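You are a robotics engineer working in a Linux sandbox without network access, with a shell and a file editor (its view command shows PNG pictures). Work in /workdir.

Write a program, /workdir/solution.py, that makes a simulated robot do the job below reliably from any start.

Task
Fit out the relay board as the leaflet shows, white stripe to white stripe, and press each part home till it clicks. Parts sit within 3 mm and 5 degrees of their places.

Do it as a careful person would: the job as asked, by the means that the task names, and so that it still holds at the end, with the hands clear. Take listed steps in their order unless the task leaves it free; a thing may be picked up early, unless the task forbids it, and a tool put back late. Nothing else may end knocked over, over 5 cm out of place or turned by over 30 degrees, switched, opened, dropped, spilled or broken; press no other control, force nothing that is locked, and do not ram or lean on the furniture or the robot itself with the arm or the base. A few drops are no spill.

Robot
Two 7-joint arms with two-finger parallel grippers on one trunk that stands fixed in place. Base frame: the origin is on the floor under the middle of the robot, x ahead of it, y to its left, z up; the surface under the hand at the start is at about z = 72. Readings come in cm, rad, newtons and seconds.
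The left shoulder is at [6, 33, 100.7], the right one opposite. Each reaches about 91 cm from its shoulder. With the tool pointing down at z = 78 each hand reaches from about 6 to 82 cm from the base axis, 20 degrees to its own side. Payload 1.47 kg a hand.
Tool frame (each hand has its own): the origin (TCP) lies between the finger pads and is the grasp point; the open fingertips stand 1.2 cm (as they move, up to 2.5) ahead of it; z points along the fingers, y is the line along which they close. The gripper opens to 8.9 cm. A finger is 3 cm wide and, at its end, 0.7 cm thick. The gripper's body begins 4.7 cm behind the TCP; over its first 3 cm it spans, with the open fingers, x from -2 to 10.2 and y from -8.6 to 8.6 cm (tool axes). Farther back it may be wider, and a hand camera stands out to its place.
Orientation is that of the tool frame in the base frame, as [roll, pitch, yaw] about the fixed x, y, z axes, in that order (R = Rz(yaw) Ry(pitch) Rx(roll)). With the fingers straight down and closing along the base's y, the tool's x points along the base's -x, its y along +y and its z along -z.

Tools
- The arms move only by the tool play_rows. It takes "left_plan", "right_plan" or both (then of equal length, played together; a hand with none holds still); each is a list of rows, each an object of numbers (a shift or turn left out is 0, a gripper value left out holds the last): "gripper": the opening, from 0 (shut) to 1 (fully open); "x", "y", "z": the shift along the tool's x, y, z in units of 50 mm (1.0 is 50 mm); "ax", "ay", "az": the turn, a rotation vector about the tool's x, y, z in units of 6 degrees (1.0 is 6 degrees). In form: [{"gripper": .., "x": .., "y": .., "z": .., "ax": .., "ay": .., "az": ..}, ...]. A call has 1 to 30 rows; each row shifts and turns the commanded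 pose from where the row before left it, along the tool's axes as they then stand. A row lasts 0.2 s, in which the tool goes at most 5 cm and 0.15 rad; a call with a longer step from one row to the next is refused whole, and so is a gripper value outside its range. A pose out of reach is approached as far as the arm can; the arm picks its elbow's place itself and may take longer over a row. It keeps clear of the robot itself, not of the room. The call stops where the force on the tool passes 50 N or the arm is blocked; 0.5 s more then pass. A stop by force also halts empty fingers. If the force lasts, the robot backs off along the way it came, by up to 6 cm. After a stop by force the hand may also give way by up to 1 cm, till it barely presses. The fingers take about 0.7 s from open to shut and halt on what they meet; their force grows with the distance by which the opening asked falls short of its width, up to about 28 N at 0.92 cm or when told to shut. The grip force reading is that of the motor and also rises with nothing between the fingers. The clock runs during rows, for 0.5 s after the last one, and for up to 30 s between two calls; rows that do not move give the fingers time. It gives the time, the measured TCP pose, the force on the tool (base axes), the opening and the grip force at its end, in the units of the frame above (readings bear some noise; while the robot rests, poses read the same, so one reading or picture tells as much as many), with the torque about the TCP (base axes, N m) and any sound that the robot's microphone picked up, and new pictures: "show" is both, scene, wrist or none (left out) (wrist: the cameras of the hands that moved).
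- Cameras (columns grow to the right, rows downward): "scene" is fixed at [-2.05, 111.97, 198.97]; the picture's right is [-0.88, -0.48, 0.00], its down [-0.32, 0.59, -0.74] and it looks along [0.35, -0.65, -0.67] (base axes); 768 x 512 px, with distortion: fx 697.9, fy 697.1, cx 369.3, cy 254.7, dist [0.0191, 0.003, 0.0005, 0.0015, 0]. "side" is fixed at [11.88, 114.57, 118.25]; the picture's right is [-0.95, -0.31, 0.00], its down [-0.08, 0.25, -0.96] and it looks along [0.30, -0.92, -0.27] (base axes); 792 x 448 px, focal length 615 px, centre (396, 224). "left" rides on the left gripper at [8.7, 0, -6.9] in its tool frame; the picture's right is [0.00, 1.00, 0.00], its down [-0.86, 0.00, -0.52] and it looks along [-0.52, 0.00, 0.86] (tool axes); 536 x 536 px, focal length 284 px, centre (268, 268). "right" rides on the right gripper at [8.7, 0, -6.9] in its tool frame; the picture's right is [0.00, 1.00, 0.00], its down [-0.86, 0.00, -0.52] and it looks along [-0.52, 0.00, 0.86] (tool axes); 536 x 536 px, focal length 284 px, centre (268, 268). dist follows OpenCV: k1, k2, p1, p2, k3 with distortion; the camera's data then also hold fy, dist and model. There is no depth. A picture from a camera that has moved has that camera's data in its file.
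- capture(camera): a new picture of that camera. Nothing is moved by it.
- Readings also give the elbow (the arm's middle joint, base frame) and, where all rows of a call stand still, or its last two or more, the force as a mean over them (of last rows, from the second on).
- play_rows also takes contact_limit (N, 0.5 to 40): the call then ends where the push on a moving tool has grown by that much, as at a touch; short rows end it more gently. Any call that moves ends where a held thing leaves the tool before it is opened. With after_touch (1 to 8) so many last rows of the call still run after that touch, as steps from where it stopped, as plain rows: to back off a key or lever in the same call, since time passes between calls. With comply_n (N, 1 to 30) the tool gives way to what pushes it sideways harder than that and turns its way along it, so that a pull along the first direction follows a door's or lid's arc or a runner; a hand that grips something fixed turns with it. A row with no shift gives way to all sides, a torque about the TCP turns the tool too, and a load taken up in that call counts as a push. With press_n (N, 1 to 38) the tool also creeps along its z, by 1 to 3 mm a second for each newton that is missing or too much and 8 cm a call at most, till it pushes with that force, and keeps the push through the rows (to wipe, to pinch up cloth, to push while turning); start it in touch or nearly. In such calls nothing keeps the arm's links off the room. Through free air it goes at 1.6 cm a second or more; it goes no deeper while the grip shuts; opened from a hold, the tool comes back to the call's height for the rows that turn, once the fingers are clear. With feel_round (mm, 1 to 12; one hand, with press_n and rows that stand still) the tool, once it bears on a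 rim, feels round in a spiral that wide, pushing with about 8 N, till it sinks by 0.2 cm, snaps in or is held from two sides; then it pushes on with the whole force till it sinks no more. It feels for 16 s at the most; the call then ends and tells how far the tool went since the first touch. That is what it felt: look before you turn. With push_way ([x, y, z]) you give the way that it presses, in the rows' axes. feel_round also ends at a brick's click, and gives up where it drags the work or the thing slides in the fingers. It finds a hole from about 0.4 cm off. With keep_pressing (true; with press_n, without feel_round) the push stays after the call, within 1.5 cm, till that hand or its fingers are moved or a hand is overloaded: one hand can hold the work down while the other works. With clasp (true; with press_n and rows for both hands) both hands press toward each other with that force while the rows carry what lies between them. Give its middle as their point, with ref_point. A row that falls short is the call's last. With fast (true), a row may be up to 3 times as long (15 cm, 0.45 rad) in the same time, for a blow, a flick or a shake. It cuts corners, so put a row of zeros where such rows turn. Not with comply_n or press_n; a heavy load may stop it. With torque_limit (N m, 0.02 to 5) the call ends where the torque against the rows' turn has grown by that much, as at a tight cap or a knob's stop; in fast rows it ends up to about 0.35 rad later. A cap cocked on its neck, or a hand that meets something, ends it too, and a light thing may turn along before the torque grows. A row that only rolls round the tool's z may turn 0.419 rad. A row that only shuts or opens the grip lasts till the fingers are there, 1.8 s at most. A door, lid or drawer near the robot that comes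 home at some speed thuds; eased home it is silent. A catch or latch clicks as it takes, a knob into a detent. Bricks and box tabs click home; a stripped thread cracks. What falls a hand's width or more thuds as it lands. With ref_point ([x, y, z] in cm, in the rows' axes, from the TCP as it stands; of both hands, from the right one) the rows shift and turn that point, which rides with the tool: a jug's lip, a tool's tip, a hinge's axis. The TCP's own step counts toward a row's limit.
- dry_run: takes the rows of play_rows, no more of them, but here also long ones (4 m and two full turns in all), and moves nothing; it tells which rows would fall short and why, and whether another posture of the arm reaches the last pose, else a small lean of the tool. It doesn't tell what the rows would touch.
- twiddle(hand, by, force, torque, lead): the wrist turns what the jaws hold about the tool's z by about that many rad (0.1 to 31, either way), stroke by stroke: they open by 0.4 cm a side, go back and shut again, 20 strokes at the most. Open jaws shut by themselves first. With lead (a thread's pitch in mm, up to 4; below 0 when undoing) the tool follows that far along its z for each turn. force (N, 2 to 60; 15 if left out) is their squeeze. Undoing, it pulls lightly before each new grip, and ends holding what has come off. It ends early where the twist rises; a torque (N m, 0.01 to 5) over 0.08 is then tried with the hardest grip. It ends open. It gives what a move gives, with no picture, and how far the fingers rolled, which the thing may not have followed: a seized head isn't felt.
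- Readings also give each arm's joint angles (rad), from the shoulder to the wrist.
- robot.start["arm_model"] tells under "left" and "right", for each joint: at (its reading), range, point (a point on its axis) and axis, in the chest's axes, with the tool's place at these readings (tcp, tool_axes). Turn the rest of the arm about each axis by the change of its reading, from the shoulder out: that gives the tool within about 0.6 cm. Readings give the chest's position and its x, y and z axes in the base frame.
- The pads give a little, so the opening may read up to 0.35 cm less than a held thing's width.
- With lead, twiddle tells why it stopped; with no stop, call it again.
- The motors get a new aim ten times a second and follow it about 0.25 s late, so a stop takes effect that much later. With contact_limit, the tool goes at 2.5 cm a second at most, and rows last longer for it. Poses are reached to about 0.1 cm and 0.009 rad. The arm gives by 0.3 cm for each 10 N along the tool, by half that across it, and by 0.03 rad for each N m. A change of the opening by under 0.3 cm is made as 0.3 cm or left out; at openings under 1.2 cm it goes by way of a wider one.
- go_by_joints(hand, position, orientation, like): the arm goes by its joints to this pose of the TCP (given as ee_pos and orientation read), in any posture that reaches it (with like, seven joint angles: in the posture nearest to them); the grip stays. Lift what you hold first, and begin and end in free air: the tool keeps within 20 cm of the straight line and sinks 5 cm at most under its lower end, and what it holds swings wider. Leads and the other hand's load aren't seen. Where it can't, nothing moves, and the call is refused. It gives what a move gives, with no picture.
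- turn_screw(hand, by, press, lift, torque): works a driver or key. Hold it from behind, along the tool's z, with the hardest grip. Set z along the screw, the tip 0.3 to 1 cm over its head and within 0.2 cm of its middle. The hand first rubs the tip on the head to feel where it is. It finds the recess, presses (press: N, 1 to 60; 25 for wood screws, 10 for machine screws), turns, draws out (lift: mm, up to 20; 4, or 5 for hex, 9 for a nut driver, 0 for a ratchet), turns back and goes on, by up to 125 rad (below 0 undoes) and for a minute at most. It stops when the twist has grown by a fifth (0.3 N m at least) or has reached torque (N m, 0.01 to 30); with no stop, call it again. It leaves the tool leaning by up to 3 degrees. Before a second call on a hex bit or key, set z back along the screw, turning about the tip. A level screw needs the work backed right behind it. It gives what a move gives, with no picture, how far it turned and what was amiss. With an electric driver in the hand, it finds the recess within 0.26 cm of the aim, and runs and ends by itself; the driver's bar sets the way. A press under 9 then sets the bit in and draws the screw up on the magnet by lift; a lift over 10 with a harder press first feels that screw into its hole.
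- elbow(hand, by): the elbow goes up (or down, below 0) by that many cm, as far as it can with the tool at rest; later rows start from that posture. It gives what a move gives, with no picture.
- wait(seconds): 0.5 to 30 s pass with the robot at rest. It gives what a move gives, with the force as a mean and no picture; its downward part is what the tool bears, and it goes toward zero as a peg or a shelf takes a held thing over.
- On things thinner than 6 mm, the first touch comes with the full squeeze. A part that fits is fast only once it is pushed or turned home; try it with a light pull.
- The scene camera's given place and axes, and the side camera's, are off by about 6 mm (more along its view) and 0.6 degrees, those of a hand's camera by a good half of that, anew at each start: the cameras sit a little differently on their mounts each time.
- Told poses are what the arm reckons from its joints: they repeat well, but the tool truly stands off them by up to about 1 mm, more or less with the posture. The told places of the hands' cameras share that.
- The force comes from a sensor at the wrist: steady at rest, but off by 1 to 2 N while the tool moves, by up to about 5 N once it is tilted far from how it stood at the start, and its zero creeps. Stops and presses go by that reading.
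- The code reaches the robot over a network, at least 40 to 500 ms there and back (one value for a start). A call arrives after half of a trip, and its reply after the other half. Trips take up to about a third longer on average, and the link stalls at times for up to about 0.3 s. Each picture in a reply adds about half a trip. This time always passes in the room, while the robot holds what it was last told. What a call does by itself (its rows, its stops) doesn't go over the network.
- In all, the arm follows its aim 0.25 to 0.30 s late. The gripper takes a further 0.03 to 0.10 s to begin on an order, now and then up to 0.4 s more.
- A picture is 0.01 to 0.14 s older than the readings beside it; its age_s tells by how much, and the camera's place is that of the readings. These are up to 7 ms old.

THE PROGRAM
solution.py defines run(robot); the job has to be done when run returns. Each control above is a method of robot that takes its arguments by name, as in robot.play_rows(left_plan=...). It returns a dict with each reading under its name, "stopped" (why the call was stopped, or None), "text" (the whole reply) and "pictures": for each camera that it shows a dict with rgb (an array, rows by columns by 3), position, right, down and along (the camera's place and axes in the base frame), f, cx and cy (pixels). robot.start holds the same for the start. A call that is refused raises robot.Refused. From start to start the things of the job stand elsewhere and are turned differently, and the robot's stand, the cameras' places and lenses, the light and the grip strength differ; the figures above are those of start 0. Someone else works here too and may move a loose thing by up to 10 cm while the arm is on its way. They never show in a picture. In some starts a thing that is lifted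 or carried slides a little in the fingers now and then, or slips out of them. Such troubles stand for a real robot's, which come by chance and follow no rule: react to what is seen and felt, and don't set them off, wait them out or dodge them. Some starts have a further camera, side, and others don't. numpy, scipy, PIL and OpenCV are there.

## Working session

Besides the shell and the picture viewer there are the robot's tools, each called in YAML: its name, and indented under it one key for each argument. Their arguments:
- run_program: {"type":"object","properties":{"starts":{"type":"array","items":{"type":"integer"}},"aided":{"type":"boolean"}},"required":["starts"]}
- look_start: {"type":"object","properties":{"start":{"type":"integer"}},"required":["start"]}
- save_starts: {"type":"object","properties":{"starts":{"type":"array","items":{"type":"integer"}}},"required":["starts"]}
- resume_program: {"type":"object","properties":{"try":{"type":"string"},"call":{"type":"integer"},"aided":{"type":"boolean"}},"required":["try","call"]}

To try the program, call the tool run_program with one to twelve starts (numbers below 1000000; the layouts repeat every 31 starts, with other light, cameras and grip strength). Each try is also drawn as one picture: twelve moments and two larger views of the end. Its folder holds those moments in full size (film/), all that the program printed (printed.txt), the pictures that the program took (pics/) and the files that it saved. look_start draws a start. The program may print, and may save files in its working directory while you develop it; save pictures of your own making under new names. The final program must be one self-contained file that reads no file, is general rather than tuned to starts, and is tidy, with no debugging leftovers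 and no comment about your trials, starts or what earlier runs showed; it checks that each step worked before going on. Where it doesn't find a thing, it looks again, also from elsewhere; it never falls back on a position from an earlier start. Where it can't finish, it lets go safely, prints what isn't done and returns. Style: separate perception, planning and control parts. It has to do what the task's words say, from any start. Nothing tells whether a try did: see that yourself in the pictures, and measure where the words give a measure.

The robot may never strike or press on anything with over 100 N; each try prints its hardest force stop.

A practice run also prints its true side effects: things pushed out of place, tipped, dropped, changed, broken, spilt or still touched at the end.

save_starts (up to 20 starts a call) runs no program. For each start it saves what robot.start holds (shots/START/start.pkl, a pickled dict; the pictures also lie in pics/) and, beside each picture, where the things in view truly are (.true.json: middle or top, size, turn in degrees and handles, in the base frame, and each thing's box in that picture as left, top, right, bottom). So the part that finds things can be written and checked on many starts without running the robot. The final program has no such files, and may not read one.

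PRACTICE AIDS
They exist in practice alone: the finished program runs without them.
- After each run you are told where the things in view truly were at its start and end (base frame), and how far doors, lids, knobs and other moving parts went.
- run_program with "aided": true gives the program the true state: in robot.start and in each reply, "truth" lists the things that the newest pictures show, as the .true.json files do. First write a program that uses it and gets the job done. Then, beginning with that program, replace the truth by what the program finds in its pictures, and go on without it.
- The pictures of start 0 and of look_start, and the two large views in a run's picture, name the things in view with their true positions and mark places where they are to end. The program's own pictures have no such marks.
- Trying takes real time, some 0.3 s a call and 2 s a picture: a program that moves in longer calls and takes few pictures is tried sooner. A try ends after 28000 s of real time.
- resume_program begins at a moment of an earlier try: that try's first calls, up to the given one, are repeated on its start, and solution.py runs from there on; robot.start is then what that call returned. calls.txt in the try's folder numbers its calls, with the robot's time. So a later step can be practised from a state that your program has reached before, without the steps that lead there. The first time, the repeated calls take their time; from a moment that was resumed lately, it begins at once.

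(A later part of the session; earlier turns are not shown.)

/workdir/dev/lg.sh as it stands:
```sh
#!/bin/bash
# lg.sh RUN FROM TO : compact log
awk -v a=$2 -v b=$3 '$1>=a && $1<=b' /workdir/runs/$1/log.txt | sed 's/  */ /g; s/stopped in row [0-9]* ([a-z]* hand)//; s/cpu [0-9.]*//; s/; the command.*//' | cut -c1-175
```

```bash
cd /workdir/dev; ./lg.sh 029_start31016 188 250 | grep -v "recover\|^[0-9]* [0-9.]* < \(attempt\|inspect\|present\|line\)" | cut -c1-150 | head -70
```

```text
188 416.8 . play l [44.68 2.9 83.03] F [-2. -1. 2.] w 4.0 {'contact_limit': 6} 
189 417.9 . play l [44.68 2.91 83.04] F [-2. -1. 2.] w 2.81 
190 418.9 . play r [45. -2.64 82.2 ] F [ 0. -0. 0.] w 3.93 
191 420.1 . play r [45. -6.89 86.46] F [-0. -0. -0.] w 3.93 
191 420.1 < pass_on left 
191 420.1 > insert left COIL 2
192 422.7 . go_b r [ 35.97 -33.02 98. ] F [0. 0. 0.] w 3.93 dq 0.04 
193 424.0 . go_b l [46.4 0.09 84.15] F [-1. -3. 2.] w 0.0 dq 1.58 stopped (left hand): the held thing left the tool
193 424.0 < SETBACK insert the blue relay slipped out of the left hand
193 424.0 < SETBACK attempt the blue relay slipped out of the left hand
193 424.0 > attempt blue relay COIL 2
193 424.0 > search blue relay 
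194 425.5 . play l [46.26 0.42 83.89] F [-1. -1. 2.] w 8.89 
195 428.2 . go_b l [45.3 0.03 94.48] F [ 0. 0. -0.] w 8.89 dq 0.06 
197 434.0 . go_b l [50.47 -1.76 94.05] F [ 0. 0. -0.] w 8.89 dq 0.03 
198 434.0 near terminal block 2v [34.62 6.33 72.8 ] sup 0.64 merit 1.96 True err [-0.09 0.09 0.04] dyaw 92 tilt 84.0 (true 90)
198 434.0 near fuse 2v [51.84 -5.88 72.71] sup 0.63 merit 2.05 True err [-0.03 0.02 0.11] dyaw 91 tilt 99.8 (true 92)
198 434.0 anyhow blue relay 2v [47. 0.56 73.39] sup 0.57 merit 2.12 True err [ 0.03 0.02 -0.01] dyaw 1 tilt 90.1 (true 90)
198 434.0 anyhow blue relay 2v [60.98 -9.79 75.09] sup 0.60 merit 1.98 True err [-0.01 0.01 0.1 ] dyaw 91 tilt 112.7 (true 113)
198 434.0 anyhow blue relay 2v [60.99 -9.76 75.04] sup 0.62 merit 1.46 True err [-0.01 0.03 0.05] dyaw 92 tilt 112.5 (true 113)
198 434.0 anyhow blue relay 2v [63.97 -4.2 76.09] sup 0.60 merit 1.79 True err [-0.31 -0.04 -0.05] dyaw -92 tilt 13.9 (true 3)
198 434.0 anyhow blue relay 2v [64.31 -4.18 76.29] sup 0.61 merit 1.45 True err [-0.02 -0.02 0.14] dyaw -92 tilt 8.3 (true 3)
198 434.0 < search 
198 434.0 > pick blue relay@[60.98 -9.79 75.09] 
198 434.0 > inspect blue relay@[60.98 -9.79 75.09] left
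199 443.6 . go_b l [61.14 -9.62 84.06] F [-0. 0. -0.] w 8.89 dq 0.03 
201 449.7 . go_b l [61.12 -9.94 84.08] F [-0. -0. -0.] w 8.89 dq 0.01 
202 449.7 near blue relay 2v [60.94 -9.79 75.2 ] sup 0.65 merit 2.11 True err [-0.06 0.01 0.22] dyaw 90 tilt 114.0 (true 113)
202 449.7 anyhow blue relay 2v [60.94 -9.77 75.19] sup 0.68 merit 2.30 True err [-0.06 0.03 0.22] dyaw 90 tilt 114.1 (true 113)
203 452.4 . play l [61.13 -9.93 84.1 ] F [-0. 0. -0.] w 3.95 
204 455.2 . go_b l [59.3 -9.67 83.01] F [ 0. 0. -0.] w 3.95 dq 0.02 
206 458.6 . play l [61.76 -9.68 77.51] F [-0. -0. -0.] w 3.95 {'contact_limit': 6} 
207 459.6 . play l [61.7 -9.79 77.54] F [-0. -0. -0.] w 2.81 
208 460.9 . play l [61.79 -9.77 79.07] F [-0. 0. -0.] w 2.81 {'contact_limit': 12} 
209 461.9 . play l [61.71 -9.78 84.48] F [-0. 0. -0.] w 2.81 
209 461.9 < pick Pick(left pass slant 24 spare 1.20) 
209 461.9 > pass_on left 
209 461.9 > present left 
210 465.0 . go_b l [45.01 2.52 82.26] F [-1. -0. 2.] w 2.81 dq 0.03 
211 466.3 . play r [ 36. -33. 97.99] F [ 0. 0. -0.] w 8.89 
212 472.2 . go_b r [45. -6.14 88.18] F [-0. 0. 0.] w 8.89 dq 0.04 
214 472.2 near blue relay 2v [44.97 -0.1 81.94] sup 0.58 merit 1.62 True err [-0.02 -0.02 0.05] dyaw 92 tilt 44.4 (true 44)
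214 472.2 load moved [ 0.01 -0.06 -0.01] [-0.5 0.45 90.06] err [0.01 0.03 0.07] dyaw 90 tilt 44.1 (true 44)
214 472.2 > present left 
215 479.8 . go_b r [45.01 -6.06 88.27] F [ 0. -0. 0.] w 8.89 dq 0.02 
217 479.8 near blue relay 2v [44.97 -0.11 81.95] sup 0.66 merit 1.70 True err [-0.03 -0.03 0.06] dyaw 90 tilt 44.1 (true 44)
217 479.8 load moved [-0.05 0.05 0.02] [ 0.07 -0.07 -0.16] err [-0.04 -0.02 0.05] dyaw 90 tilt 44.1 (true 44)
218 482.4 . play r [45. -6.06 88.27] F [ 0. 0. -0.] w 4.03 
219 485.5 . play r [44.96 -1.98 83.88] F [-0. 0. -0.] w 4.03 {'contact_limit': 6} 
220 486.8 . play r [44.95 -1.99 83.89] F [-0. 1. 0.] w 2.81 
221 487.8 . play l [45.01 2.45 82.2 ] F [-1. -0. 1.] w 3.93 
222 488.9 . play l [44.99 6.74 86.44] F [-1. -1. 2.] w 3.93 
222 488.9 < pass_on right 
222 488.9 > insert right COIL 2
223 491.4 . go_b l [36.02 32.97 97.98] F [-0. 0. -0.] w 3.93 dq 0.03 
224 497.2 . go_b r [64.48 -9.66 84.68] F [ 0. 0. -0.] w 2.81 dq 0.03 
224 497.2 > line_up right COIL 2
225 499.7 . play r [64.48 -9.67 80.43] F [ 0. 0. -0.] w 2.81 {'contact_limit': 6} 
226 499.7 near blue relay 1v [64.58 -9.72 77.57] sup 0.79 merit 1.85 True err [ 0.08 0.07 -0.08] dyaw -90 tilt 0.8 (true 0)
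226 499.7 load moved [ 0.09 0.01 -0.1 ] [-0.63 -0.03 -0.02] err [ 0.07 0.12 -0.03] dyaw -90 tilt 0.5 (true 0)
226 499.7 seat [64.5 -9.63 75.95] moved [ 0.01 0.08 -0.05] toolz 78.76
227 501.1 . play r [64.44 -9.64 80.38] F [ 0. 0. -0.] w 2.81 
228 502.8 . play r [64.47 -9.69 79.72] F [-0. -0. -0.] w 2.81 {'contact_limit': 3.5} : the force on the tool changed by as much as was asked; the 
229 506.8 . play r [64.47 -9.64 78.8 ] F [ 1. 0. -1.] w 2.81 {'press_n': 24, 'feel_round': 3.5} : it sank and bears again, or is held from two sides; 
230 507.8 . play r [64.47 -9.64 78.79] F [ 0. 0. -0.] w 3.87 
231 509.0 . play r [64.46 -9.69 84.77] F [ 0. -0. 0.] w 3.87 
232 509.0 looks_home COIL 2 True
232 509.0 < insert 
232 509.0 < fit 
232 509.0 > fit blue relay COIL 3
```

```bash
cd /workdir/dev; ls; ls src; wc -l src/*; cat src/j_job.py
```

```text
__pycache__
a.png
b.png
base.py
board0.pkl
build.py
cal.pkl
chaos.py
col.pkl
e1.py
e10.py
e11.py
e12.py
e13.py
e14.py
e15.py
e16.py
e17.py
e18.py
e19.py
e2.py
e20.py
e21.py
e22.py
e3.py
e4.py
e5.py
e6.py
e7.py
e8.py
e9.py
ed.py
exp.py
exp2.py
f1.pkl
f2.pkl
g1.txt
g2.txt
grab.py
hook.py
inst.pkl
kin.py
kin0.py
lay.py
ld.py
leaf.py
lg.sh
loads
maps
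meas.py
measboard.py
measfing.py
measpart.py
measslot.py
off.py
ortho.py
pics.py
prof.py
r1.py
r2.py
replay.py
room.pkl
rooms
sb.sh
scene0.png
scene1.png
scene2.png
sheet.py
sol.py
src
src_021
src_026
src_028
src_e11
summ.py
t1.py
t10.py
t10b.py
t11.py
t12.py
t13.py
t14.py
t15.py
t16.py
t17.py
t18.py
t19.py
t2.py
t20.py
t21.py
t22.py
t23.py
t24.py
t25.py
t26.py
t27.py
t28.py
t29.py
t3.py
t30.py
t31.py
t32.py
t33.py
t34.py
t35.py
t36.py
t37.py
t38.py
t39.py
t3b.py
t4.py
t40.py
t41.py
t42.py
t43.py
t44.py
t45.py
t5.py
t6.py
t7.py
t8.py
t9.py
v.py
w0.png
w1.png
a_geometry.py
b_models.py
c_vision.py
d_room.py
e_parts.py
f_scene.py
g_arm.py
h_plan.py
i_control.py
j_job.py
   182 src/a_geometry.py
   220 src/b_models.py
   174 src/c_vision.py
   166 src/d_room.py
   319 src/e_parts.py
   169 src/f_scene.py
   108 src/g_arm.py
   406 src/h_plan.py
   138 src/i_control.py
   454 src/j_job.py
  2336 total
# ======================================================================================
# Control: the job
# ======================================================================================

ATTEMPTS = 12
HOVER = BLADE_LENGTH + 0.7
# Looks of the left hand, mirrored for the right: the place from the board's middle, the camera's
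# side and its distance.
BOARD_LOOKS = [((0, 3, 0), 180, 26), ((0, 3, 0), 90, 22), ((-3, 4, 0), 15, 21),
               ((-2, 4, 0), -90, 24)]
TABLE_LOOKS = [((-22, 22, -2), -150, 36), ((0, 30, -2), -140, 36), ((2, 22, -2), 140, 34),
               ((-20, 3, -2), 90, 30)]
CLOSE_LOOKS = [((x, y, -2), yaw, 24)
               for x, y in ((-24, 8), (-20, 30), (0, 34), (12, 20), (-2, 18), (4, 5))
               for yaw in (140, -140)]


class Job:
    """The steps of the job; each checks its result and raises Setback if that is amiss."""

    def __init__(self, robot):
        self.rig = Rig(robot)
        self.hands = list(self.rig.hands.values())
        self.room = Room(np.random.default_rng(0))
        self.planner = Planner(self.room, self.rig.hands)
        # Till the wall on the right has been seen, the arm keeps within the room that it has now.
        right = self.rig.hands["right"]
        self.room.wall = (right.arm.balls(right.joints)[:, 1] - BALLS[:, 4]).min() - 0.3
        self.other, self.last_seen, self.searches = self.planner.other, None, 0
        self.start_views = [self.rig.picture(hand, robot.start) for hand in self.hands]

    # ---------------------------------------------------------------- getting about

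    def go(self, hand, goal):
        """Takes a hand to a goal through free air; False if there is no way."""
        for _ in range(6):
            postures = goal and self.planner.route(hand, goal)
            if not postures:
                return False
            tools = [hand.arm.tool(posture) for posture in postures[:-1]] + [goal.tool]
            if all(self.rig.swing(hand, tool, posture) for tool, posture in zip(tools, postures)):
                return True
        return False

    def park(self, hand):
        """Takes a hand out of the way, if there is room for that."""
        rest = self.planner.rests[hand]
        if apart(hand.tool, rest.tool)[0] > 1 and not self.go(hand, rest):
            higher = raised(hand.aim, 6)
            if hand.tool[2, 3] < rest.tool[2, 3] and self.planner.can_slide(hand, higher):
                self.rig.slide(hand, higher, contact_limit=10)
            self.go(hand, self.planner.reach(hand, rest.tool[None]))

    def leave(self, hand):
        """Draws a hand straight back from the work."""
        way_out, hand.way_out = hand.way_out, None
        if way_out is not None:
            self.rig.slide(hand, way_out)

    def check_load(self, hand):
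        if hand.empty:
            raise Setback(f"the {hand.load.part.kind.name} slipped out of the {hand.name} hand")

    # ---------------------------------------------------------------- looking

    def look(self, hand, target, distance, yaw, earlier=()):
        """A list with a view of a place, or an empty one if the hand can't get one."""
        self.park(self.other(hand))
        self.rig.open(hand, FULL_OPEN)
        for goal in first(4, self.planner.looks(hand, target, distance, yaw, earlier)):
            if self.go(hand, goal):
                return [self.rig.picture(hand)]
        return []

    def look_round(self, hand, looks, turned=0):
        side, views = hand.arm.side, []
        for place, yaw, distance in looks:
            target = self.room.board[:3, 3] + np.multiply(place, [1, side, 1])
            views += self.look(hand, target, distance, side * yaw + turned)
        return views

    def seek_board(self):
        left, right = self.hands
        for hand, x, y, yaw in ((left, 60, -3, 170), (left, 56, 12, -150), (right, 58, -18, 160),
                                (right, 55, 0, -150), (left, 50, 25, 150)):
            for view in self.look(hand, np.array([x, y, self.room.table]), 38, yaw):
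                board = find_board(view, self.room.rng)
                if board is not None:
                    return shift(board[:3, 3]) @ turn(Z, np.degrees(untwist(board)[5])), view
        raise Setback("the board is nowhere to be seen")

    def survey(self):
        """Finds the board, sets the cameras right by it and maps the table."""
        room = self.room
        board, overview = self.seek_board()
        room.set_board(board)
        room.map_table(self.start_views + [overview])
        near, far = [overview], []
        for hand in self.hands:
            near += self.look_round(hand, BOARD_LOOKS)
            room.set_board(calibrate(near + far, room.board, room.rng))
            room.map_table([view for view in near if view.hand == hand.name])
            for look in TABLE_LOOKS:
                views = self.look_round(hand, [look])
                room.map_table(views)
                far += views
        room.set_board(calibrate(near + far, room.board, room.rng))
        room.find_fixtures(far + [overview])
        room.map_table([])
        room.find_parts(near + far)

    def search(self, kind, near):
        """Looks for a missing part, first round the place where it last was."""
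        room, views = self.room, []
        if near is not None:
            place = np.array([*near[:2], room.table + 1])
            hand = self.nearer(place)
            for yaw in (180, 90 * hand.arm.side, 0):
                views += self.look(hand, place, 30, yaw, views)
                if len(views) > 1 and self.review(kind, views):
                    return
        for looks in (TABLE_LOOKS + BOARD_LOOKS[:2], CLOSE_LOOKS):
            self.searches += 1
            for hand in self.hands:
                views += self.look_round(hand, looks, 50 * (self.searches % 3 - 1))
                if self.review(kind, views):
                    return
        raise Lost(f"the {kind.name} is nowhere to be seen")

    def review(self, kind, views):
        self.room.check_parts(views, self.room.parts)
        self.room.find_parts(views)
        return self.room.loose(kind)

    def nearer(self, place):
        return min(self.hands, key=lambda hand: np.linalg.norm(place - hand.arm.shoulder))

    def inspect(self, part, hand):
        """Two close views of a part, by which it and its neighbours are refitted."""
        room, views = self.room, []
        heading = np.degrees(np.arctan2(part.pose[1, 2], part.pose[0, 2]))
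        heading += (0, 35, -35)[(room.strikes(part.pose) + part.failures // 2) % 3]
        for turned in (50, -50):
            views += self.look(hand, part.place, 18, heading + turned, views)
        if len(views) < 2:
            hand = self.other(hand)
            for turned in (50, -50):
                views += self.look(hand, part.place, 20, heading + turned, views)
        room.check_parts(views, [part], afresh=part)
        room.check_parts(views, room.around(part.place, 9, part))
        if part not in room.parts:
            room.find_parts(views)
            raise Setback(f"the {part.kind.name} isn't where it was")
        return views

    def sight_load(self, hand, views):
        """Measures anew how a part sits in a hand."""
        self.check_load(hand)
        (part, grasp), expected = hand.load, hand.load_pose
        finder = self.room.finder(part.kind, expected[:3, 3], views, part)
        pose = finder.pinched(expected, hand.tool)
        if pose is None:
            raise Setback(f"the {part.kind.name} can't be made out in the hand")
        hand.take(part, grasp, pose)

    # ---------------------------------------------------------------- handling

    def pick(self, part, insertions):
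        """Picks a part up; returns the plan by which it did."""
        guess = next(self.planner.picks(part, insertions), None)
        views = self.inspect(part, guess.hand if guess else self.nearer(part.place))
        for plan in first(6, self.planner.picks(part, insertions)):
            self.park(self.other(plan.hand))
            self.rig.open(plan.hand, plan.grasp.opening)
            if self.go(plan.hand, plan.goal):
                break
        else:
            raise Blocked(f"there is no way to take the {part.kind.name}", part, part.place)
        hand, grasp, known = plan.hand, plan.grasp, self.room.known(part)
        view = self.rig.picture(hand)
        fit = fit_part(part.kind, part.pose, [view], known, (4, 2.5, 1.5), [0.1] * 3 + [0.02] * 3)
        if fit.support < 0.35 or apart(fit.pose, part.pose)[0] > 0.4:
            self.room.parts.remove(part)
            raise Setback(f"the {part.kind.name} has moved")
        part.pose = fit_part(part.kind, fit.pose, [view] + views, known, (2, 1.5)).pose
        tool = part.pose @ grasp.pose
        tool = raised(tool, max(0, 0.13 - clearance(tool[None], hand_boxes(grasp.width),
                                                    [self.room.slab(0)])[0]))
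        hand.way_out = back_off(tool, APPROACH)
        if self.rig.slide(hand, back_off(tool, APPROACH - 1.5), tool, step=1.0, contact_limit=6):
            if apart(hand.tool, tool)[0] > 0.3:
                raise Setback(f"the fingers met something on their way to the {part.kind.name}")
            self.rig.slide(hand, back_off(hand.tool, 0.15))
        self.rig.grip(hand, 0)
        squarely = plan.purpose != "shift"
        if hand.empty or squarely and not hand.grips(grasp):
            self.rig.grip(hand, max(grasp.opening, hand.width + 0.6))
            raise Setback(f"the fingers missed the {part.kind.name}")
        hand.take(part, grasp, settled(part.kind, part.pose, hand.tool) if squarely else part.pose)
        if self.rig.slide(hand, raised(tool, 1.5), step=0.5, contact_limit=12) and not hand.empty:
            self.release(hand, "loose")
            raise Setback(f"the {part.kind.name} is caught on something")
        hand.way_out = raised(tool, LIFT)
        self.leave(hand)
        self.check_load(hand)
        return plan

    def set_down(self, hand):
        """Lays the held part on a free spot of the table, or else on what is right below."""
        self.park(self.other(hand))
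        part = hand.load.part
        for goal in first(6, self.planner.set_downs(hand, part, hand.load.grasp)):
            if self.go(hand, goal):
                break
        self.check_load(hand)
        hand.way_out = hand.aim
        height = carry(hand.load_pose, part.kind.corners)[:, 2].min() - self.room.table
        self.rig.slide(hand, raised(hand.aim, -height - 0.2), step=0.6, contact_limit=4)
        self.release(hand, "loose")
        self.leave(hand)

    def release(self, hand, state):
        part = hand.load.part
        part.pose, part.state, hand.load = hand.load_pose, state, None
        self.rig.grip(hand, hand.width + 2 * RELEASE)

    def present(self, giver, insertions):
        """Brings both hands to a hand-over; returns its plan."""
        taker, (part, grasp) = self.other(giver), giver.load
        for plan in first(8, self.planner.passes(giver, part.kind, grasp, insertions)):
            if apart(giver.tool, plan.giving.tool)[0] > 0.2:
                self.park(taker)
                if not self.go(giver, plan.giving):
                    continue
            self.check_load(giver)
            self.rig.open(taker, FULL_OPEN)
            if self.go(taker, plan.taking):
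                return plan
        raise Setback(f"there is no way to pass the {part.kind.name} on")

    def pass_on(self, giver, insertions):
        """Passes the held part to the other hand, which takes it by its top."""
        taker, part = self.other(giver), giver.load.part
        for _ in range(3):
            plan = self.present(giver, insertions)
            self.sight_load(giver, [self.rig.picture(taker), self.rig.picture(giver)])
            grasp, _ = taking_grasp(part.kind, giver.load.grasp, plan.insertion)
            if grasp and apart(giver.load_pose @ grasp.pose, taker.tool)[1] < 22:
                break
        else:
            raise Setback(f"the {part.kind.name} sits badly for passing on")
        pose = giver.load_pose
        tool = pose @ grasp.pose
        taker.way_out = back_off(tool, APPROACH)
        self.rig.grip(taker, grasp.opening)
        if self.rig.slide(taker, back_off(tool, APPROACH - 1.5), tool, step=1.0, contact_limit=6):
            raise Setback(f"the fingers met something on their way to the {part.kind.name}")
        self.rig.grip(taker, 0)
        if not taker.grips(grasp):
            self.rig.grip(taker, max(grasp.opening, taker.width + 0.6))
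            raise Setback(f"the fingers missed the {part.kind.name}")
        taker.take(part, grasp, settled(part.kind, pose, taker.tool))
        taker.way_out, giver.way_out = None, back_off(giver.aim, APPROACH)
        self.release(giver, "held")
        self.leave(giver)
        self.check_load(taker)
        return taker

    def line_up(self, hand, socket):
        """Hovers over the socket and returns the part's seat as this hand's camera sees it."""
        kind = hand.load.part.kind
        seat = self.room.seat(kind, socket)
        hover = raised(seat @ hand.load.grasp.pose, HOVER)
        if self.rig.slide(hand, hover, step=1.5, contact_limit=6):
            raise Setback(f"something is in the way above {socket}")
        view = self.rig.picture(hand)
        self.sight_load(hand, [view])
        cover = self.room.known()[len(BOARD):] + placed(hand.load_pose, kind.boxes)
        fit = fit_board(view, self.room.board, (5, 3, 2, 1.5), cover)
        if fit.support < 0.4:
            return seat
        middle = np.r_[SOCKETS[socket], 0]
        mouth, seen = carry(self.room.board, middle), carry(fit.pose, middle)
        return shift(view.at_depth(seen, mouth) - mouth) @ seat

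    def insert(self, hand, socket):
        """Sets the held part's blades into the socket and presses it home."""
        part, grasp = hand.load
        self.park(self.other(hand))
        tools = raised(self.room.seat(part.kind, socket) @ grasp.pose, WAY_IN)
        if not self.go(hand, self.planner.reach(hand, tools)):
            raise Setback(f"there is no way to {socket}")
        self.check_load(hand)
        hand.way_out, self.rig.clicked = tools[0], False
        for _ in range(4):
            seat = self.line_up(hand, socket)
            tool = seat @ hand.load.grasp.pose
            gap = clearance(tool[None], hand_boxes(hand.width + 2 * RELEASE), self.room.obstacles())
            if apart(tool, tools[2])[1] > 20 or gap < 0.1:
                raise Setback(f"the {part.kind.name} sits badly in the hand")
            self.rig.slide(hand, raised(tool, HOVER - 0.2))
            self.rig.slide(hand, raised(tool, -0.3), step=0.2, contact_limit=3.5)
            self.check_load(hand)
            if not self.rig.clicked:
                self.rig.press(hand, 24, feel_round=3.5)
            entered = hand.tool[2, 3] - tool[2, 3] < 0.65 * BLADE_LENGTH
            if entered and not self.rig.clicked:
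                self.rig.press(hand, 32, comply_n=2)
            if entered or self.rig.clicked:
                break
            self.rig.slide(hand, raised(hand.tool, 0.8))
        else:
            raise Setback(f"the {part.kind.name} doesn't go into {socket}")
        hand.way_out = raised(hand.tool, APPROACH)
        self.release(hand, "loose")
        self.leave(hand)
        if not self.rig.clicked:
            raise Setback(f"the {part.kind.name} didn't click into {socket}")
        if not self.room.looks_home(part, socket, [self.rig.picture(hand)]):
            raise Setback(f"the {part.kind.name} doesn't look home in {socket}")
        self.room.note_seated(part, socket)

    def press_top(self, part, socket, insertion):
        """Presses a part that stands in its socket home with the shut fingertips."""
        hand, kind, part.pressed = insertion.hand, part.kind, True
        tool = self.room.seat(kind, socket) @ shift(0, 0, kind.top) @ turn(Z, insertion.roll) @ DOWN
        tools = raised(tool, fingertip(0) + np.array([APPROACH, 2, 0]))
        self.park(self.other(hand))
        self.rig.open(hand, 0)
        if not self.go(hand, self.planner.reach(hand, tools)):
            raise Setback(f"there is no way to {socket}")
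        hand.way_out, self.rig.clicked = tools[0], False
        self.rig.slide(hand, tools[1], raised(tools[2], -0.4), step=0.3, contact_limit=4)
        for force in (22, 32):
            if not self.rig.clicked:
                self.rig.press(hand, force, comply_n=2)
        proud = hand.tool[2, 3] - tools[2, 2, 3]
        self.leave(hand)
        if not self.rig.clicked and abs(proud) > 0.2:
            raise Setback(f"the {kind.name} doesn't go home in {socket}")
        self.room.note_seated(part, socket)

    # ---------------------------------------------------------------- the whole

    def recover(self):
        """Gets both hands clear and empty."""
        for hand in self.hands:
            hand.refusals.clear()
            self.last_seen = hand.tool[:3, 3] if hand.load else self.last_seen
            self.leave(hand)
        for hand in self.hands:
            if hand.load and hand.empty:
                self.room.parts.remove(hand.load.part)
                hand.load = None
            if hand.load:
                self.set_down(hand)

    def make_room(self, part, place):
        """Shifts the loose part that lies nearest to a place, other than the given one."""
        others = self.room.around(place, 8, part)
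        if others:
            other = min(others, key=lambda each: np.linalg.norm(each.place - place) + each.failures)
            other.failures += 1
            self.set_down(self.pick(other, []).hand)

    def attempt(self, kind, socket):
        """One go at getting a part into a socket; False if it has only been laid elsewhere."""
        room = self.room
        if not room.loose(kind):
            self.search(kind, self.last_seen)
        part = min(room.loose(kind),
                   key=lambda each: (not room.stands_in(each, socket), each.failures))
        self.last_seen, part.failures = part.place, part.failures + 1
        insertions, seat = self.planner.insertions(part, socket), room.seat(kind, socket)
        above = raised(seat, np.array([1.2, 3]))
        if not insertions or clearance(above, kind.hull, room.obstacles(part)).min() < 0.3:
            raise Blocked(f"something lies in the way at {socket}", part, seat[:3, 3])
        if room.stands_in(part, socket) and not part.pressed:
            self.inspect(part, insertions[0].hand)
            if room.stands_in(part, socket):
                self.press_top(part, socket, insertions[0])
                return True
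        plan = self.pick(part, insertions)
        if plan.purpose == "shift":
            part.failures -= 1
            self.set_down(plan.hand)
            return False
        hand = plan.hand if plan.purpose == "insert" else self.pass_on(plan.hand, insertions)
        self.insert(hand, socket)
        return True

    def fit(self, kind, socket):
        """Gets a part of this kind into a socket, in several attempts if need be."""
        self.last_seen, blocked = None, None
        for _ in range(ATTEMPTS):
            try:
                self.recover()
                if blocked:
                    self.make_room(blocked.part, blocked.place)
                blocked = None
                if self.attempt(kind, socket):
                    return
            except Exception as trouble:
                print(f"{socket}: {trouble}")
                blocked = trouble if isinstance(trouble, Blocked) else None
                if isinstance(trouble, Lost):
                    return

    def check_board(self):
        """Looks the board over; a part that doesn't look home counts as loose again."""
        room = self.room
        self.recover()
        views = [view for hand in self.hands for view in self.look_round(hand, BOARD_LOOKS[::2])]
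        for socket, part in list(room.seated.items()):
            chosen = best_views(views, part.place, room.known(part), 3)
            if chosen and not room.looks_home(part, socket, chosen):
                print(f"{socket}: the {part.kind.name} doesn't look home")
                room.seated.pop(socket).state = "loose"

    def fit_rest(self):
        """Fits, in the leaflet's order, the parts that aren't yet home."""
        for name, socket in LEAFLET_ORDER:
            if socket not in self.room.seated:
                self.fit(KINDS[name], socket)

    def finish(self):
        """Lays down what the hands still hold and takes them out of the way."""
        self.recover()
        for hand in self.hands:
            self.park(hand)


def persist(step):
    """Runs a step till it goes through, three times at most; False if it never does."""
    for _ in range(3):
        try:
            step()
            return True
        except Exception as trouble:
            print(trouble)
    return False


def run(robot):
    job = Job(robot)
    if persist(job.survey):
        for step in (job.fit_rest, job.check_board, job.fit_rest):
            persist(step)
    persist(job.finish)
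    for name, socket in LEAFLET_ORDER:
        if socket not in job.room.seated:
            print(f"Not done: {name} into {socket}")
    if len(job.room.seated) == len(LEAFLET_ORDER):
        print("All parts are pressed home.")
```

```bash
cd /workdir/dev; cat src/f_scene.py; cat src/i_control.py; cat ed.py; cat build.py; cat chaos.py
```

```text
# ======================================================================================
# Perception: what is known of the table and the things on it
# ======================================================================================


class Part:
    """A part that has been seen: loose on the table, held in a hand or seated."""

    def __init__(self, kind, pose):
        self.kind, self.pose, self.state = kind, pose, "loose"
        self.failures, self.pressed = 0, False

    @property
    def place(self):
        return self.pose[:3, 3]

    @property
    def boxes(self):
        return placed(self.pose, self.kind.boxes)


class Room:
    """The board, the parts and all that the arms have to keep clear of."""

    def __init__(self, rng):
        self.rng, self.table, self.wall = rng, TABLE_GUESS, WORK_AREA[1][0]
        self.board, self.fixtures, self.clutter = None, [], []
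        self.parts, self.seated, self.struck_off = [], {}, []
        self.unexplored = [span((66, 120), (-80, 80), (0, 100)), self.slab(10)]
        self.grid = ground_grid(*WORK_AREA, self.table, 0.5)
        self.bare = self.seen = self.wall_foot = np.zeros(self.grid.shape[:2])
        self.in_use = np.ones(self.grid.shape[:2], bool)

    def slab(self, height):
        """The table and the space above it, up to a height."""
        return span((15, 130), (-100, 130), (0, self.table + height))

    def known(self, but=None):
        """Boxes of the things that pictures are expected to show."""
        parts = [part for part in self.parts if part is not but and part.state != "held"]
        return self.fixtures + [box for part in parts for box in part.boxes]

    def obstacles(self, but=None):
        wall = span((-60, 130), (self.wall - 30, self.wall), (0, 200))
        return self.known(but) + self.clutter + self.unexplored + [wall]

    def seat(self, kind, socket):
        """The pose of a part that sits in its socket."""
        return self.board @ shift(*SOCKETS[socket], kind.top)

    def note_seated(self, part, socket):
        part.state, part.pose, self.seated[socket] = "seated", self.seat(part.kind, socket), part

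    def stands_in(self, part, socket):
        """Whether a part stands in a socket the right way round, be it home or not."""
        seat = self.seat(part.kind, socket)
        distance, angle = apart(part.kind.nearest(part.pose, seat), seat)
        return distance < 1.0 and (abs(part.pose[2, 2]) > 0.95 if part.kind.round else angle < 15)

    def looks_home(self, part, socket, views):
        """Whether the views show a part on its seat, by its outline and by its paint."""
        kind, leeway = part.kind, [0.1] * 3 + [0.015] * 3
        seat = self.seat(kind, socket)
        fit = max((fit_part(kind, seat, views, self.known(part), reaches, leeway)
                   for reaches in ((6, 4, 2, 1.5), (3, 2, 1.5))), key=lambda each: each.support)
        painted, = self.finder(kind, seat[:3, 3], views, part).score(fit.pose[None]) > -1.5
        distance, angle = apart(fit.pose, seat)
        in_place = fit.support > 0.4 and distance < 0.4 and angle < 5
        return in_place and (painted or kind.paint == "grey")

    def set_board(self, board):
        self.board, self.table = board, board[2, 3] - SOCKET_HEIGHT
        self.fixtures = placed(board, BOARD) + self.fixtures[len(BOARD):]
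        if self.unexplored:
            behind = board @ shift(10, 0, -SOCKET_HEIGHT) @ LEAFLET_SLOPE
            self.unexplored = placed(behind, [span((0, 30), (-80, 80), (0, 32))]) + [self.slab(7)]

    def find_fixtures(self, views):
        leaflet = find_leaflet(views, self.board, self.rng)
        self.fixtures = placed(self.board, BOARD) + placed(leaflet, [LEAFLET])
        for holder in find_holders(views, self.board, self.rng):
            self.fixtures += placed(holder, [HOLDER])
        self.unexplored = []

    def map_table(self, views):
        """Notes where the table is bare and where the paler wall begins; the rest is clutter."""
        for view in views:
            is_open = np.float32(~view.silhouette(view.hands + self.known(), 0.3))
            pixels = view.project(self.grid)
            seen = lookup(is_open, pixels) > 0.5
            colours = lookup(blurred(view.colours(), 1.0), pixels)
            red, blue, bright = cv2.split(np.roll(colours, 2, 1) - np.roll(colours, -2, 1))
            paler = (bright > 0.3) & (blue - red > 0.08)
            paler &= np.roll(seen, 2, 1) & np.roll(seen, -2, 1)
            self.seen, self.wall_foot = self.seen + seen, self.wall_foot + paler
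            self.bare = self.bare + seen * (likeness(colours, "brown") > 0.5)
        x, y = self.grid[..., 0], self.grid[..., 1]
        length = 0.5 * ((self.wall_foot > 0.5 * self.seen) & (y < self.board[1, 3] - 25)).sum(0)
        if length.max() > 10:
            self.wall = y[0][length > 0.6 * length.max()].mean() + WALL_MARGIN
        explained = y < self.wall + 1
        for box in self.fixtures:
            explained |= box_distance(box, self.grid + 0.1 * Z) < 2
            explained |= box_distance(box, self.grid + 8 * Z) < 0
        cluttered = ndimage.binary_opening((self.bare == 0) & ~explained, np.ones((11, 11)))
        self.in_use, self.clutter = ~ndimage.binary_dilation(cluttered, iterations=3), []
        self.in_use &= (y > self.wall + 1) & (y < self.board[1, 3] + PARTS_RANGE)
        for j in range(0, cluttered.shape[1], 5):
            strip = cluttered[:, j:j + 5].any(1) & (x[:, 0] > 32)
            for run, in ndimage.find_objects(ndimage.label(strip)[0]):
                along, across = x[[run.start, run.stop - 1], 0], (y[0, j], y[0, j] + 2.5)
                self.clutter.append(span(along, across, (0, self.table + CLUTTER_HEIGHT)))

    def loose(self, kind):
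        return [part for part in self.parts if part.kind is kind and part.state == "loose"]

    def around(self, place, reach, but):
        """The loose parts near a place."""
        return [part for part in self.parts if part.state == "loose" and part is not but
                and np.linalg.norm(part.place - place) < reach]

    def missing(self, kind):
        wanted = sum(name == kind.name for name, _ in LEAFLET_ORDER)
        return wanted - sum(part.kind is kind for part in self.parts)

    def finder(self, kind, place, views, but=None):
        return Finder(kind, place, views, self.known(but), self.table, self.rng)

    def find_parts(self, views):
        """Adds the parts that the views show and that aren't yet listed."""
        for kind in filter(self.missing, KINDS.values()):
            evidences = (Evidence(view, self.known(), self.table) for view in views)
            heights = kind.half.min() + np.array([0.3, 1.6, 3])
            grid, doubtful = self.grid + np.multiply.outer(heights, Z)[:, None, None], []
            for place in vote(kind, evidences, grid, self.in_use, self.missing(kind) + 4):
                chosen = best_views(views, place, self.known(), 3)
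                if self.missing(kind) and len(chosen) > 1 and self.vacant(place):
                    sighting = self.finder(kind, place, chosen).anyhow(place)
                    if sighting.convincing and sighting.support > 0.6:
                        self.add(kind, sighting.pose)
                    elif sighting.convincing:
                        doubtful.append(sighting)
            for sighting in sorted(doubtful, key=lambda seen: self.strikes(seen.pose) - seen.merit):
                self.add(kind, sighting.pose)

    def strikes(self, pose):
        """How often a closer look has failed to show a part at about this place."""
        return sum(apart(pose, other)[0] < 3 for other in self.struck_off)

    def vacant(self, place):
        return all(box_distance(box, place) > 0.3 for box in self.known())

    def add(self, kind, pose):
        if self.missing(kind) and self.vacant(pose[:3, 3]):
            self.parts.append(Part(kind, pose))

    def check_parts(self, views, parts, afresh=None):
        """Refits those of the loose parts that the views show, and strikes off any that is gone."""
        for part in [part for part in parts if part.state == "loose"]:
            chosen = best_views(views, part.place, self.known(part), 3)
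            if len(chosen) > 1:
                finder = self.finder(part.kind, part.place, chosen, part)
                sighting = finder.near(part.pose)
                if part is afresh or not sighting.convincing:
                    sighting = finder.anyhow(part.place, sighting)
                part.pose = sighting.pose
                if not sighting.convincing:
                    self.parts.remove(part)
                    self.struck_off.append(part.pose)
# ======================================================================================
# Control: the robot's tools
# ======================================================================================

ROW_SHIFT, ROW_TURN, MOST_ROWS = 5.0, np.radians(6), 30
Load = namedtuple("Load", "part grasp")


class Setback(Exception):
    """A step didn't go as planned."""


class Blocked(Setback):
    """The hands can't get at a place that they need to reach for a part."""

    def __init__(self, text, part, place):
        super().__init__(text)
        self.part, self.place = part, place


class Lost(Setback):
    """A search has found nothing."""


class Hand:
    """One arm with its gripper and camera, as last read."""

    def __init__(self, name, start):
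        self.name, self.camera = name, Camera()
        self.arm = Arm(1 if name == "left" else -1, start["chest position"])
        self.load, self.way_out, self.refusals = None, None, []
        self.read(start)
        self.aim = self.tool

    def read(self, reply):
        turned = Rotation.from_euler("xyz", reply[self.name + "_orientation"]).as_matrix()
        self.tool = frame(turned, reply[self.name + "_ee_pos"])
        self.joints = np.array(reply[self.name + "_joint angles"])
        self.width = reply[self.name + "_width"]

    @property
    def boxes(self):
        """What rides on the tool, in its frame."""
        held = placed(inverse(self.load.grasp.pose), self.load.part.kind.boxes) if self.load else []
        return hand_boxes(self.width) + held

    @property
    def load_pose(self):
        return self.tool @ inverse(self.load.grasp.pose)

    def take(self, part, grasp, pose):
        """Notes that the fingers have shut on a part that is now at this pose."""
        grasp = grasp._replace(pose=inverse(pose) @ self.tool)
        self.load, part.state, part.pressed = Load(part, grasp), "held", False

    @property
    def empty(self):
        return self.width < 0.6

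    def grips(self, grasp):
        return -0.5 < self.width - grasp.width < 0.35

    def refused(self, start, end):
        return any(np.abs(np.r_[start, end] - way).max() < 0.15 for way in self.refusals)


class Rig:
    """Plays the robot's tools and keeps the hands' readings."""

    def __init__(self, robot):
        self.robot, self.clicked = robot, False
        self.hands = {name: Hand(name, robot.start) for name in HANDS}

    def note(self, reply):
        for hand in self.hands.values():
            hand.read(reply)
        self.clicked |= bool(re.search("heard.*(snap|click)", reply["text"]))
        return reply["stopped"]

    def picture(self, hand, reply=None):
        """A view of the hand's camera, from a reply or newly taken."""
        picture = (reply or self.robot.capture(camera=hand.name))["pictures"][hand.name]
        tools = {name: each.tool for name, each in self.hands.items()}
        widths = {name: each.width for name, each in self.hands.items()}
        return View(hand.name, hand.camera, picture, tools, widths)

    def play(self, hand, rows, **options):
        try:
            return self.note(self.robot.play_rows(**{hand.name + "_plan": rows}, **options))
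        except self.robot.Refused as refusal:
            raise Setback(f"the {hand.name} arm refused a move: {refusal}") from None

    def slide(self, hand, *tools, step=3.5, **options):
        """Moves the tool in straight lines through the poses; returns why it stopped short."""
        poses = [hand.aim]
        for tool in tools:
            start, (distance, angle) = poses[-1], apart(poses[-1], tool)
            count = min(int(max(distance / step, angle / 7)) + 1, MOST_ROWS // len(tools))
            poses += [between(start, tool, (i + 1) / count) for i in range(count)]
        poses = np.array(poses)
        moves = untwist(inverse(poses[:-1]) @ poses[1:]) / np.repeat([ROW_SHIFT, ROW_TURN], 3)
        rows = [dict(zip(("x", "y", "z", "ax", "ay", "az"), move.tolist())) for move in moves]
        stopped = self.play(hand, rows, **options)
        hand.aim = hand.tool if stopped or apart(hand.tool, tools[-1])[0] > 0.5 else tools[-1]
        return stopped

    def grip(self, hand, opening):
        self.play(hand, [{"gripper": float(np.clip(opening / FULL_OPEN, 0, 1))}])

    def open(self, hand, opening):
        if abs(hand.width - opening) > 0.15:
            self.grip(hand, opening)

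    def swing(self, hand, tool, posture):
        """Goes to a pose by the joints; False if the robot refuses."""
        try:
            stopped = self.note(self.robot.go_by_joints(
                hand=hand.name, position=tool[:3, 3].tolist(), like=posture.tolist(),
                orientation=Rotation.from_matrix(tool[:3, :3]).as_euler("xyz").tolist()))
        except self.robot.Refused:
            hand.refusals.append(np.r_[hand.joints, posture])
            return False
        arrived = apart(hand.tool, tool)[0] < 0.8
        hand.aim = tool if arrived and not stopped else hand.tool
        if hand.load and hand.empty:
            raise Setback(f"the {hand.load.part.kind.name} slipped out of the {hand.name} hand")
        if stopped or not arrived:
            raise Setback(f"the {hand.name} arm didn't get where it was sent: {stopped}")
        return True

    def press(self, hand, force, **options):
        """Pushes straight down with a force, from where the tool is in touch."""
        way = (hand.tool[:3, :3].T @ -Z).tolist()
        stopped = self.play(hand, [{"z": 0.0}] * 10, press_n=force, push_way=way, **options)
        hand.aim = hand.tool
        if not stopped:
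            # A push leaves the commanded pose beyond the tool; this brings it back.
            self.swing(hand, hand.tool, hand.joints)
def sub(f,a,b,n=1):
    s=open('/workdir/dev/src/'+f).read();assert s.count(a)>=1,(f,a);open('/workdir/dev/src/'+f,'w').write(s.replace(a,b) if n==0 else s.replace(a,b,n))
def block(f,a,b,new):
    s=open('/workdir/dev/src/'+f).read();i=s.index(a);j=s.index(b,i+1) if b else len(s);open('/workdir/dev/src/'+f,'w').write(s[:i]+new+s[j:])
import glob,sys
src=''.join(open(f).read().rstrip('\n')+'\n\n\n' for f in sorted(glob.glob('/workdir/dev/src/*.py'))).rstrip('\n')+'\n'
open('/workdir/dev/sol.py','w').write(src)
if len(sys.argv)>1:
    hook='' if sys.argv[1]=='final' else '\n\n'+open('/workdir/dev/hook.py').read()
    open('/workdir/solution.py','w').write(src+hook)


_swing0 = Rig.swing
_CH = dict(n=0, rng=None, per={})


def _chaos(self, hand, tool, posture):
    if _CH['rng'] is None:
        _CH['rng'] = np.random.default_rng(int(abs(self.robot.start['left_ee_pos'][1]) * 1000))
    rng = _CH['rng']
    if hand.load and apart(hand.tool, tool)[0] > 3:
        name = hand.load.part.kind.name
        over = tool[0, 3] > 55 and slant(tool) < 25
        if _CH['per'].get(name, 0) < 1 + (name == 'blue relay') and rng.random() < (0.75 if over else 0.15):
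            q = hand.joints + rng.uniform(0.55 if over else 0.1, 1) * (posture - hand.joints)
            if _swing0(self, hand, hand.arm.tool(q), q):
                _CH['per'][name] = _CH['per'].get(name, 0) + 1
                self.grip(hand, hand.width + 1.2); self.play(hand, [{'z': 0.0}] * 2); self.grip(hand, 0)
                raise Setback('chaos drop at %s' % hand.tool[:3, 3].round())
    return _swing0(self, hand, tool, posture)


Rig.swing = _chaos
```

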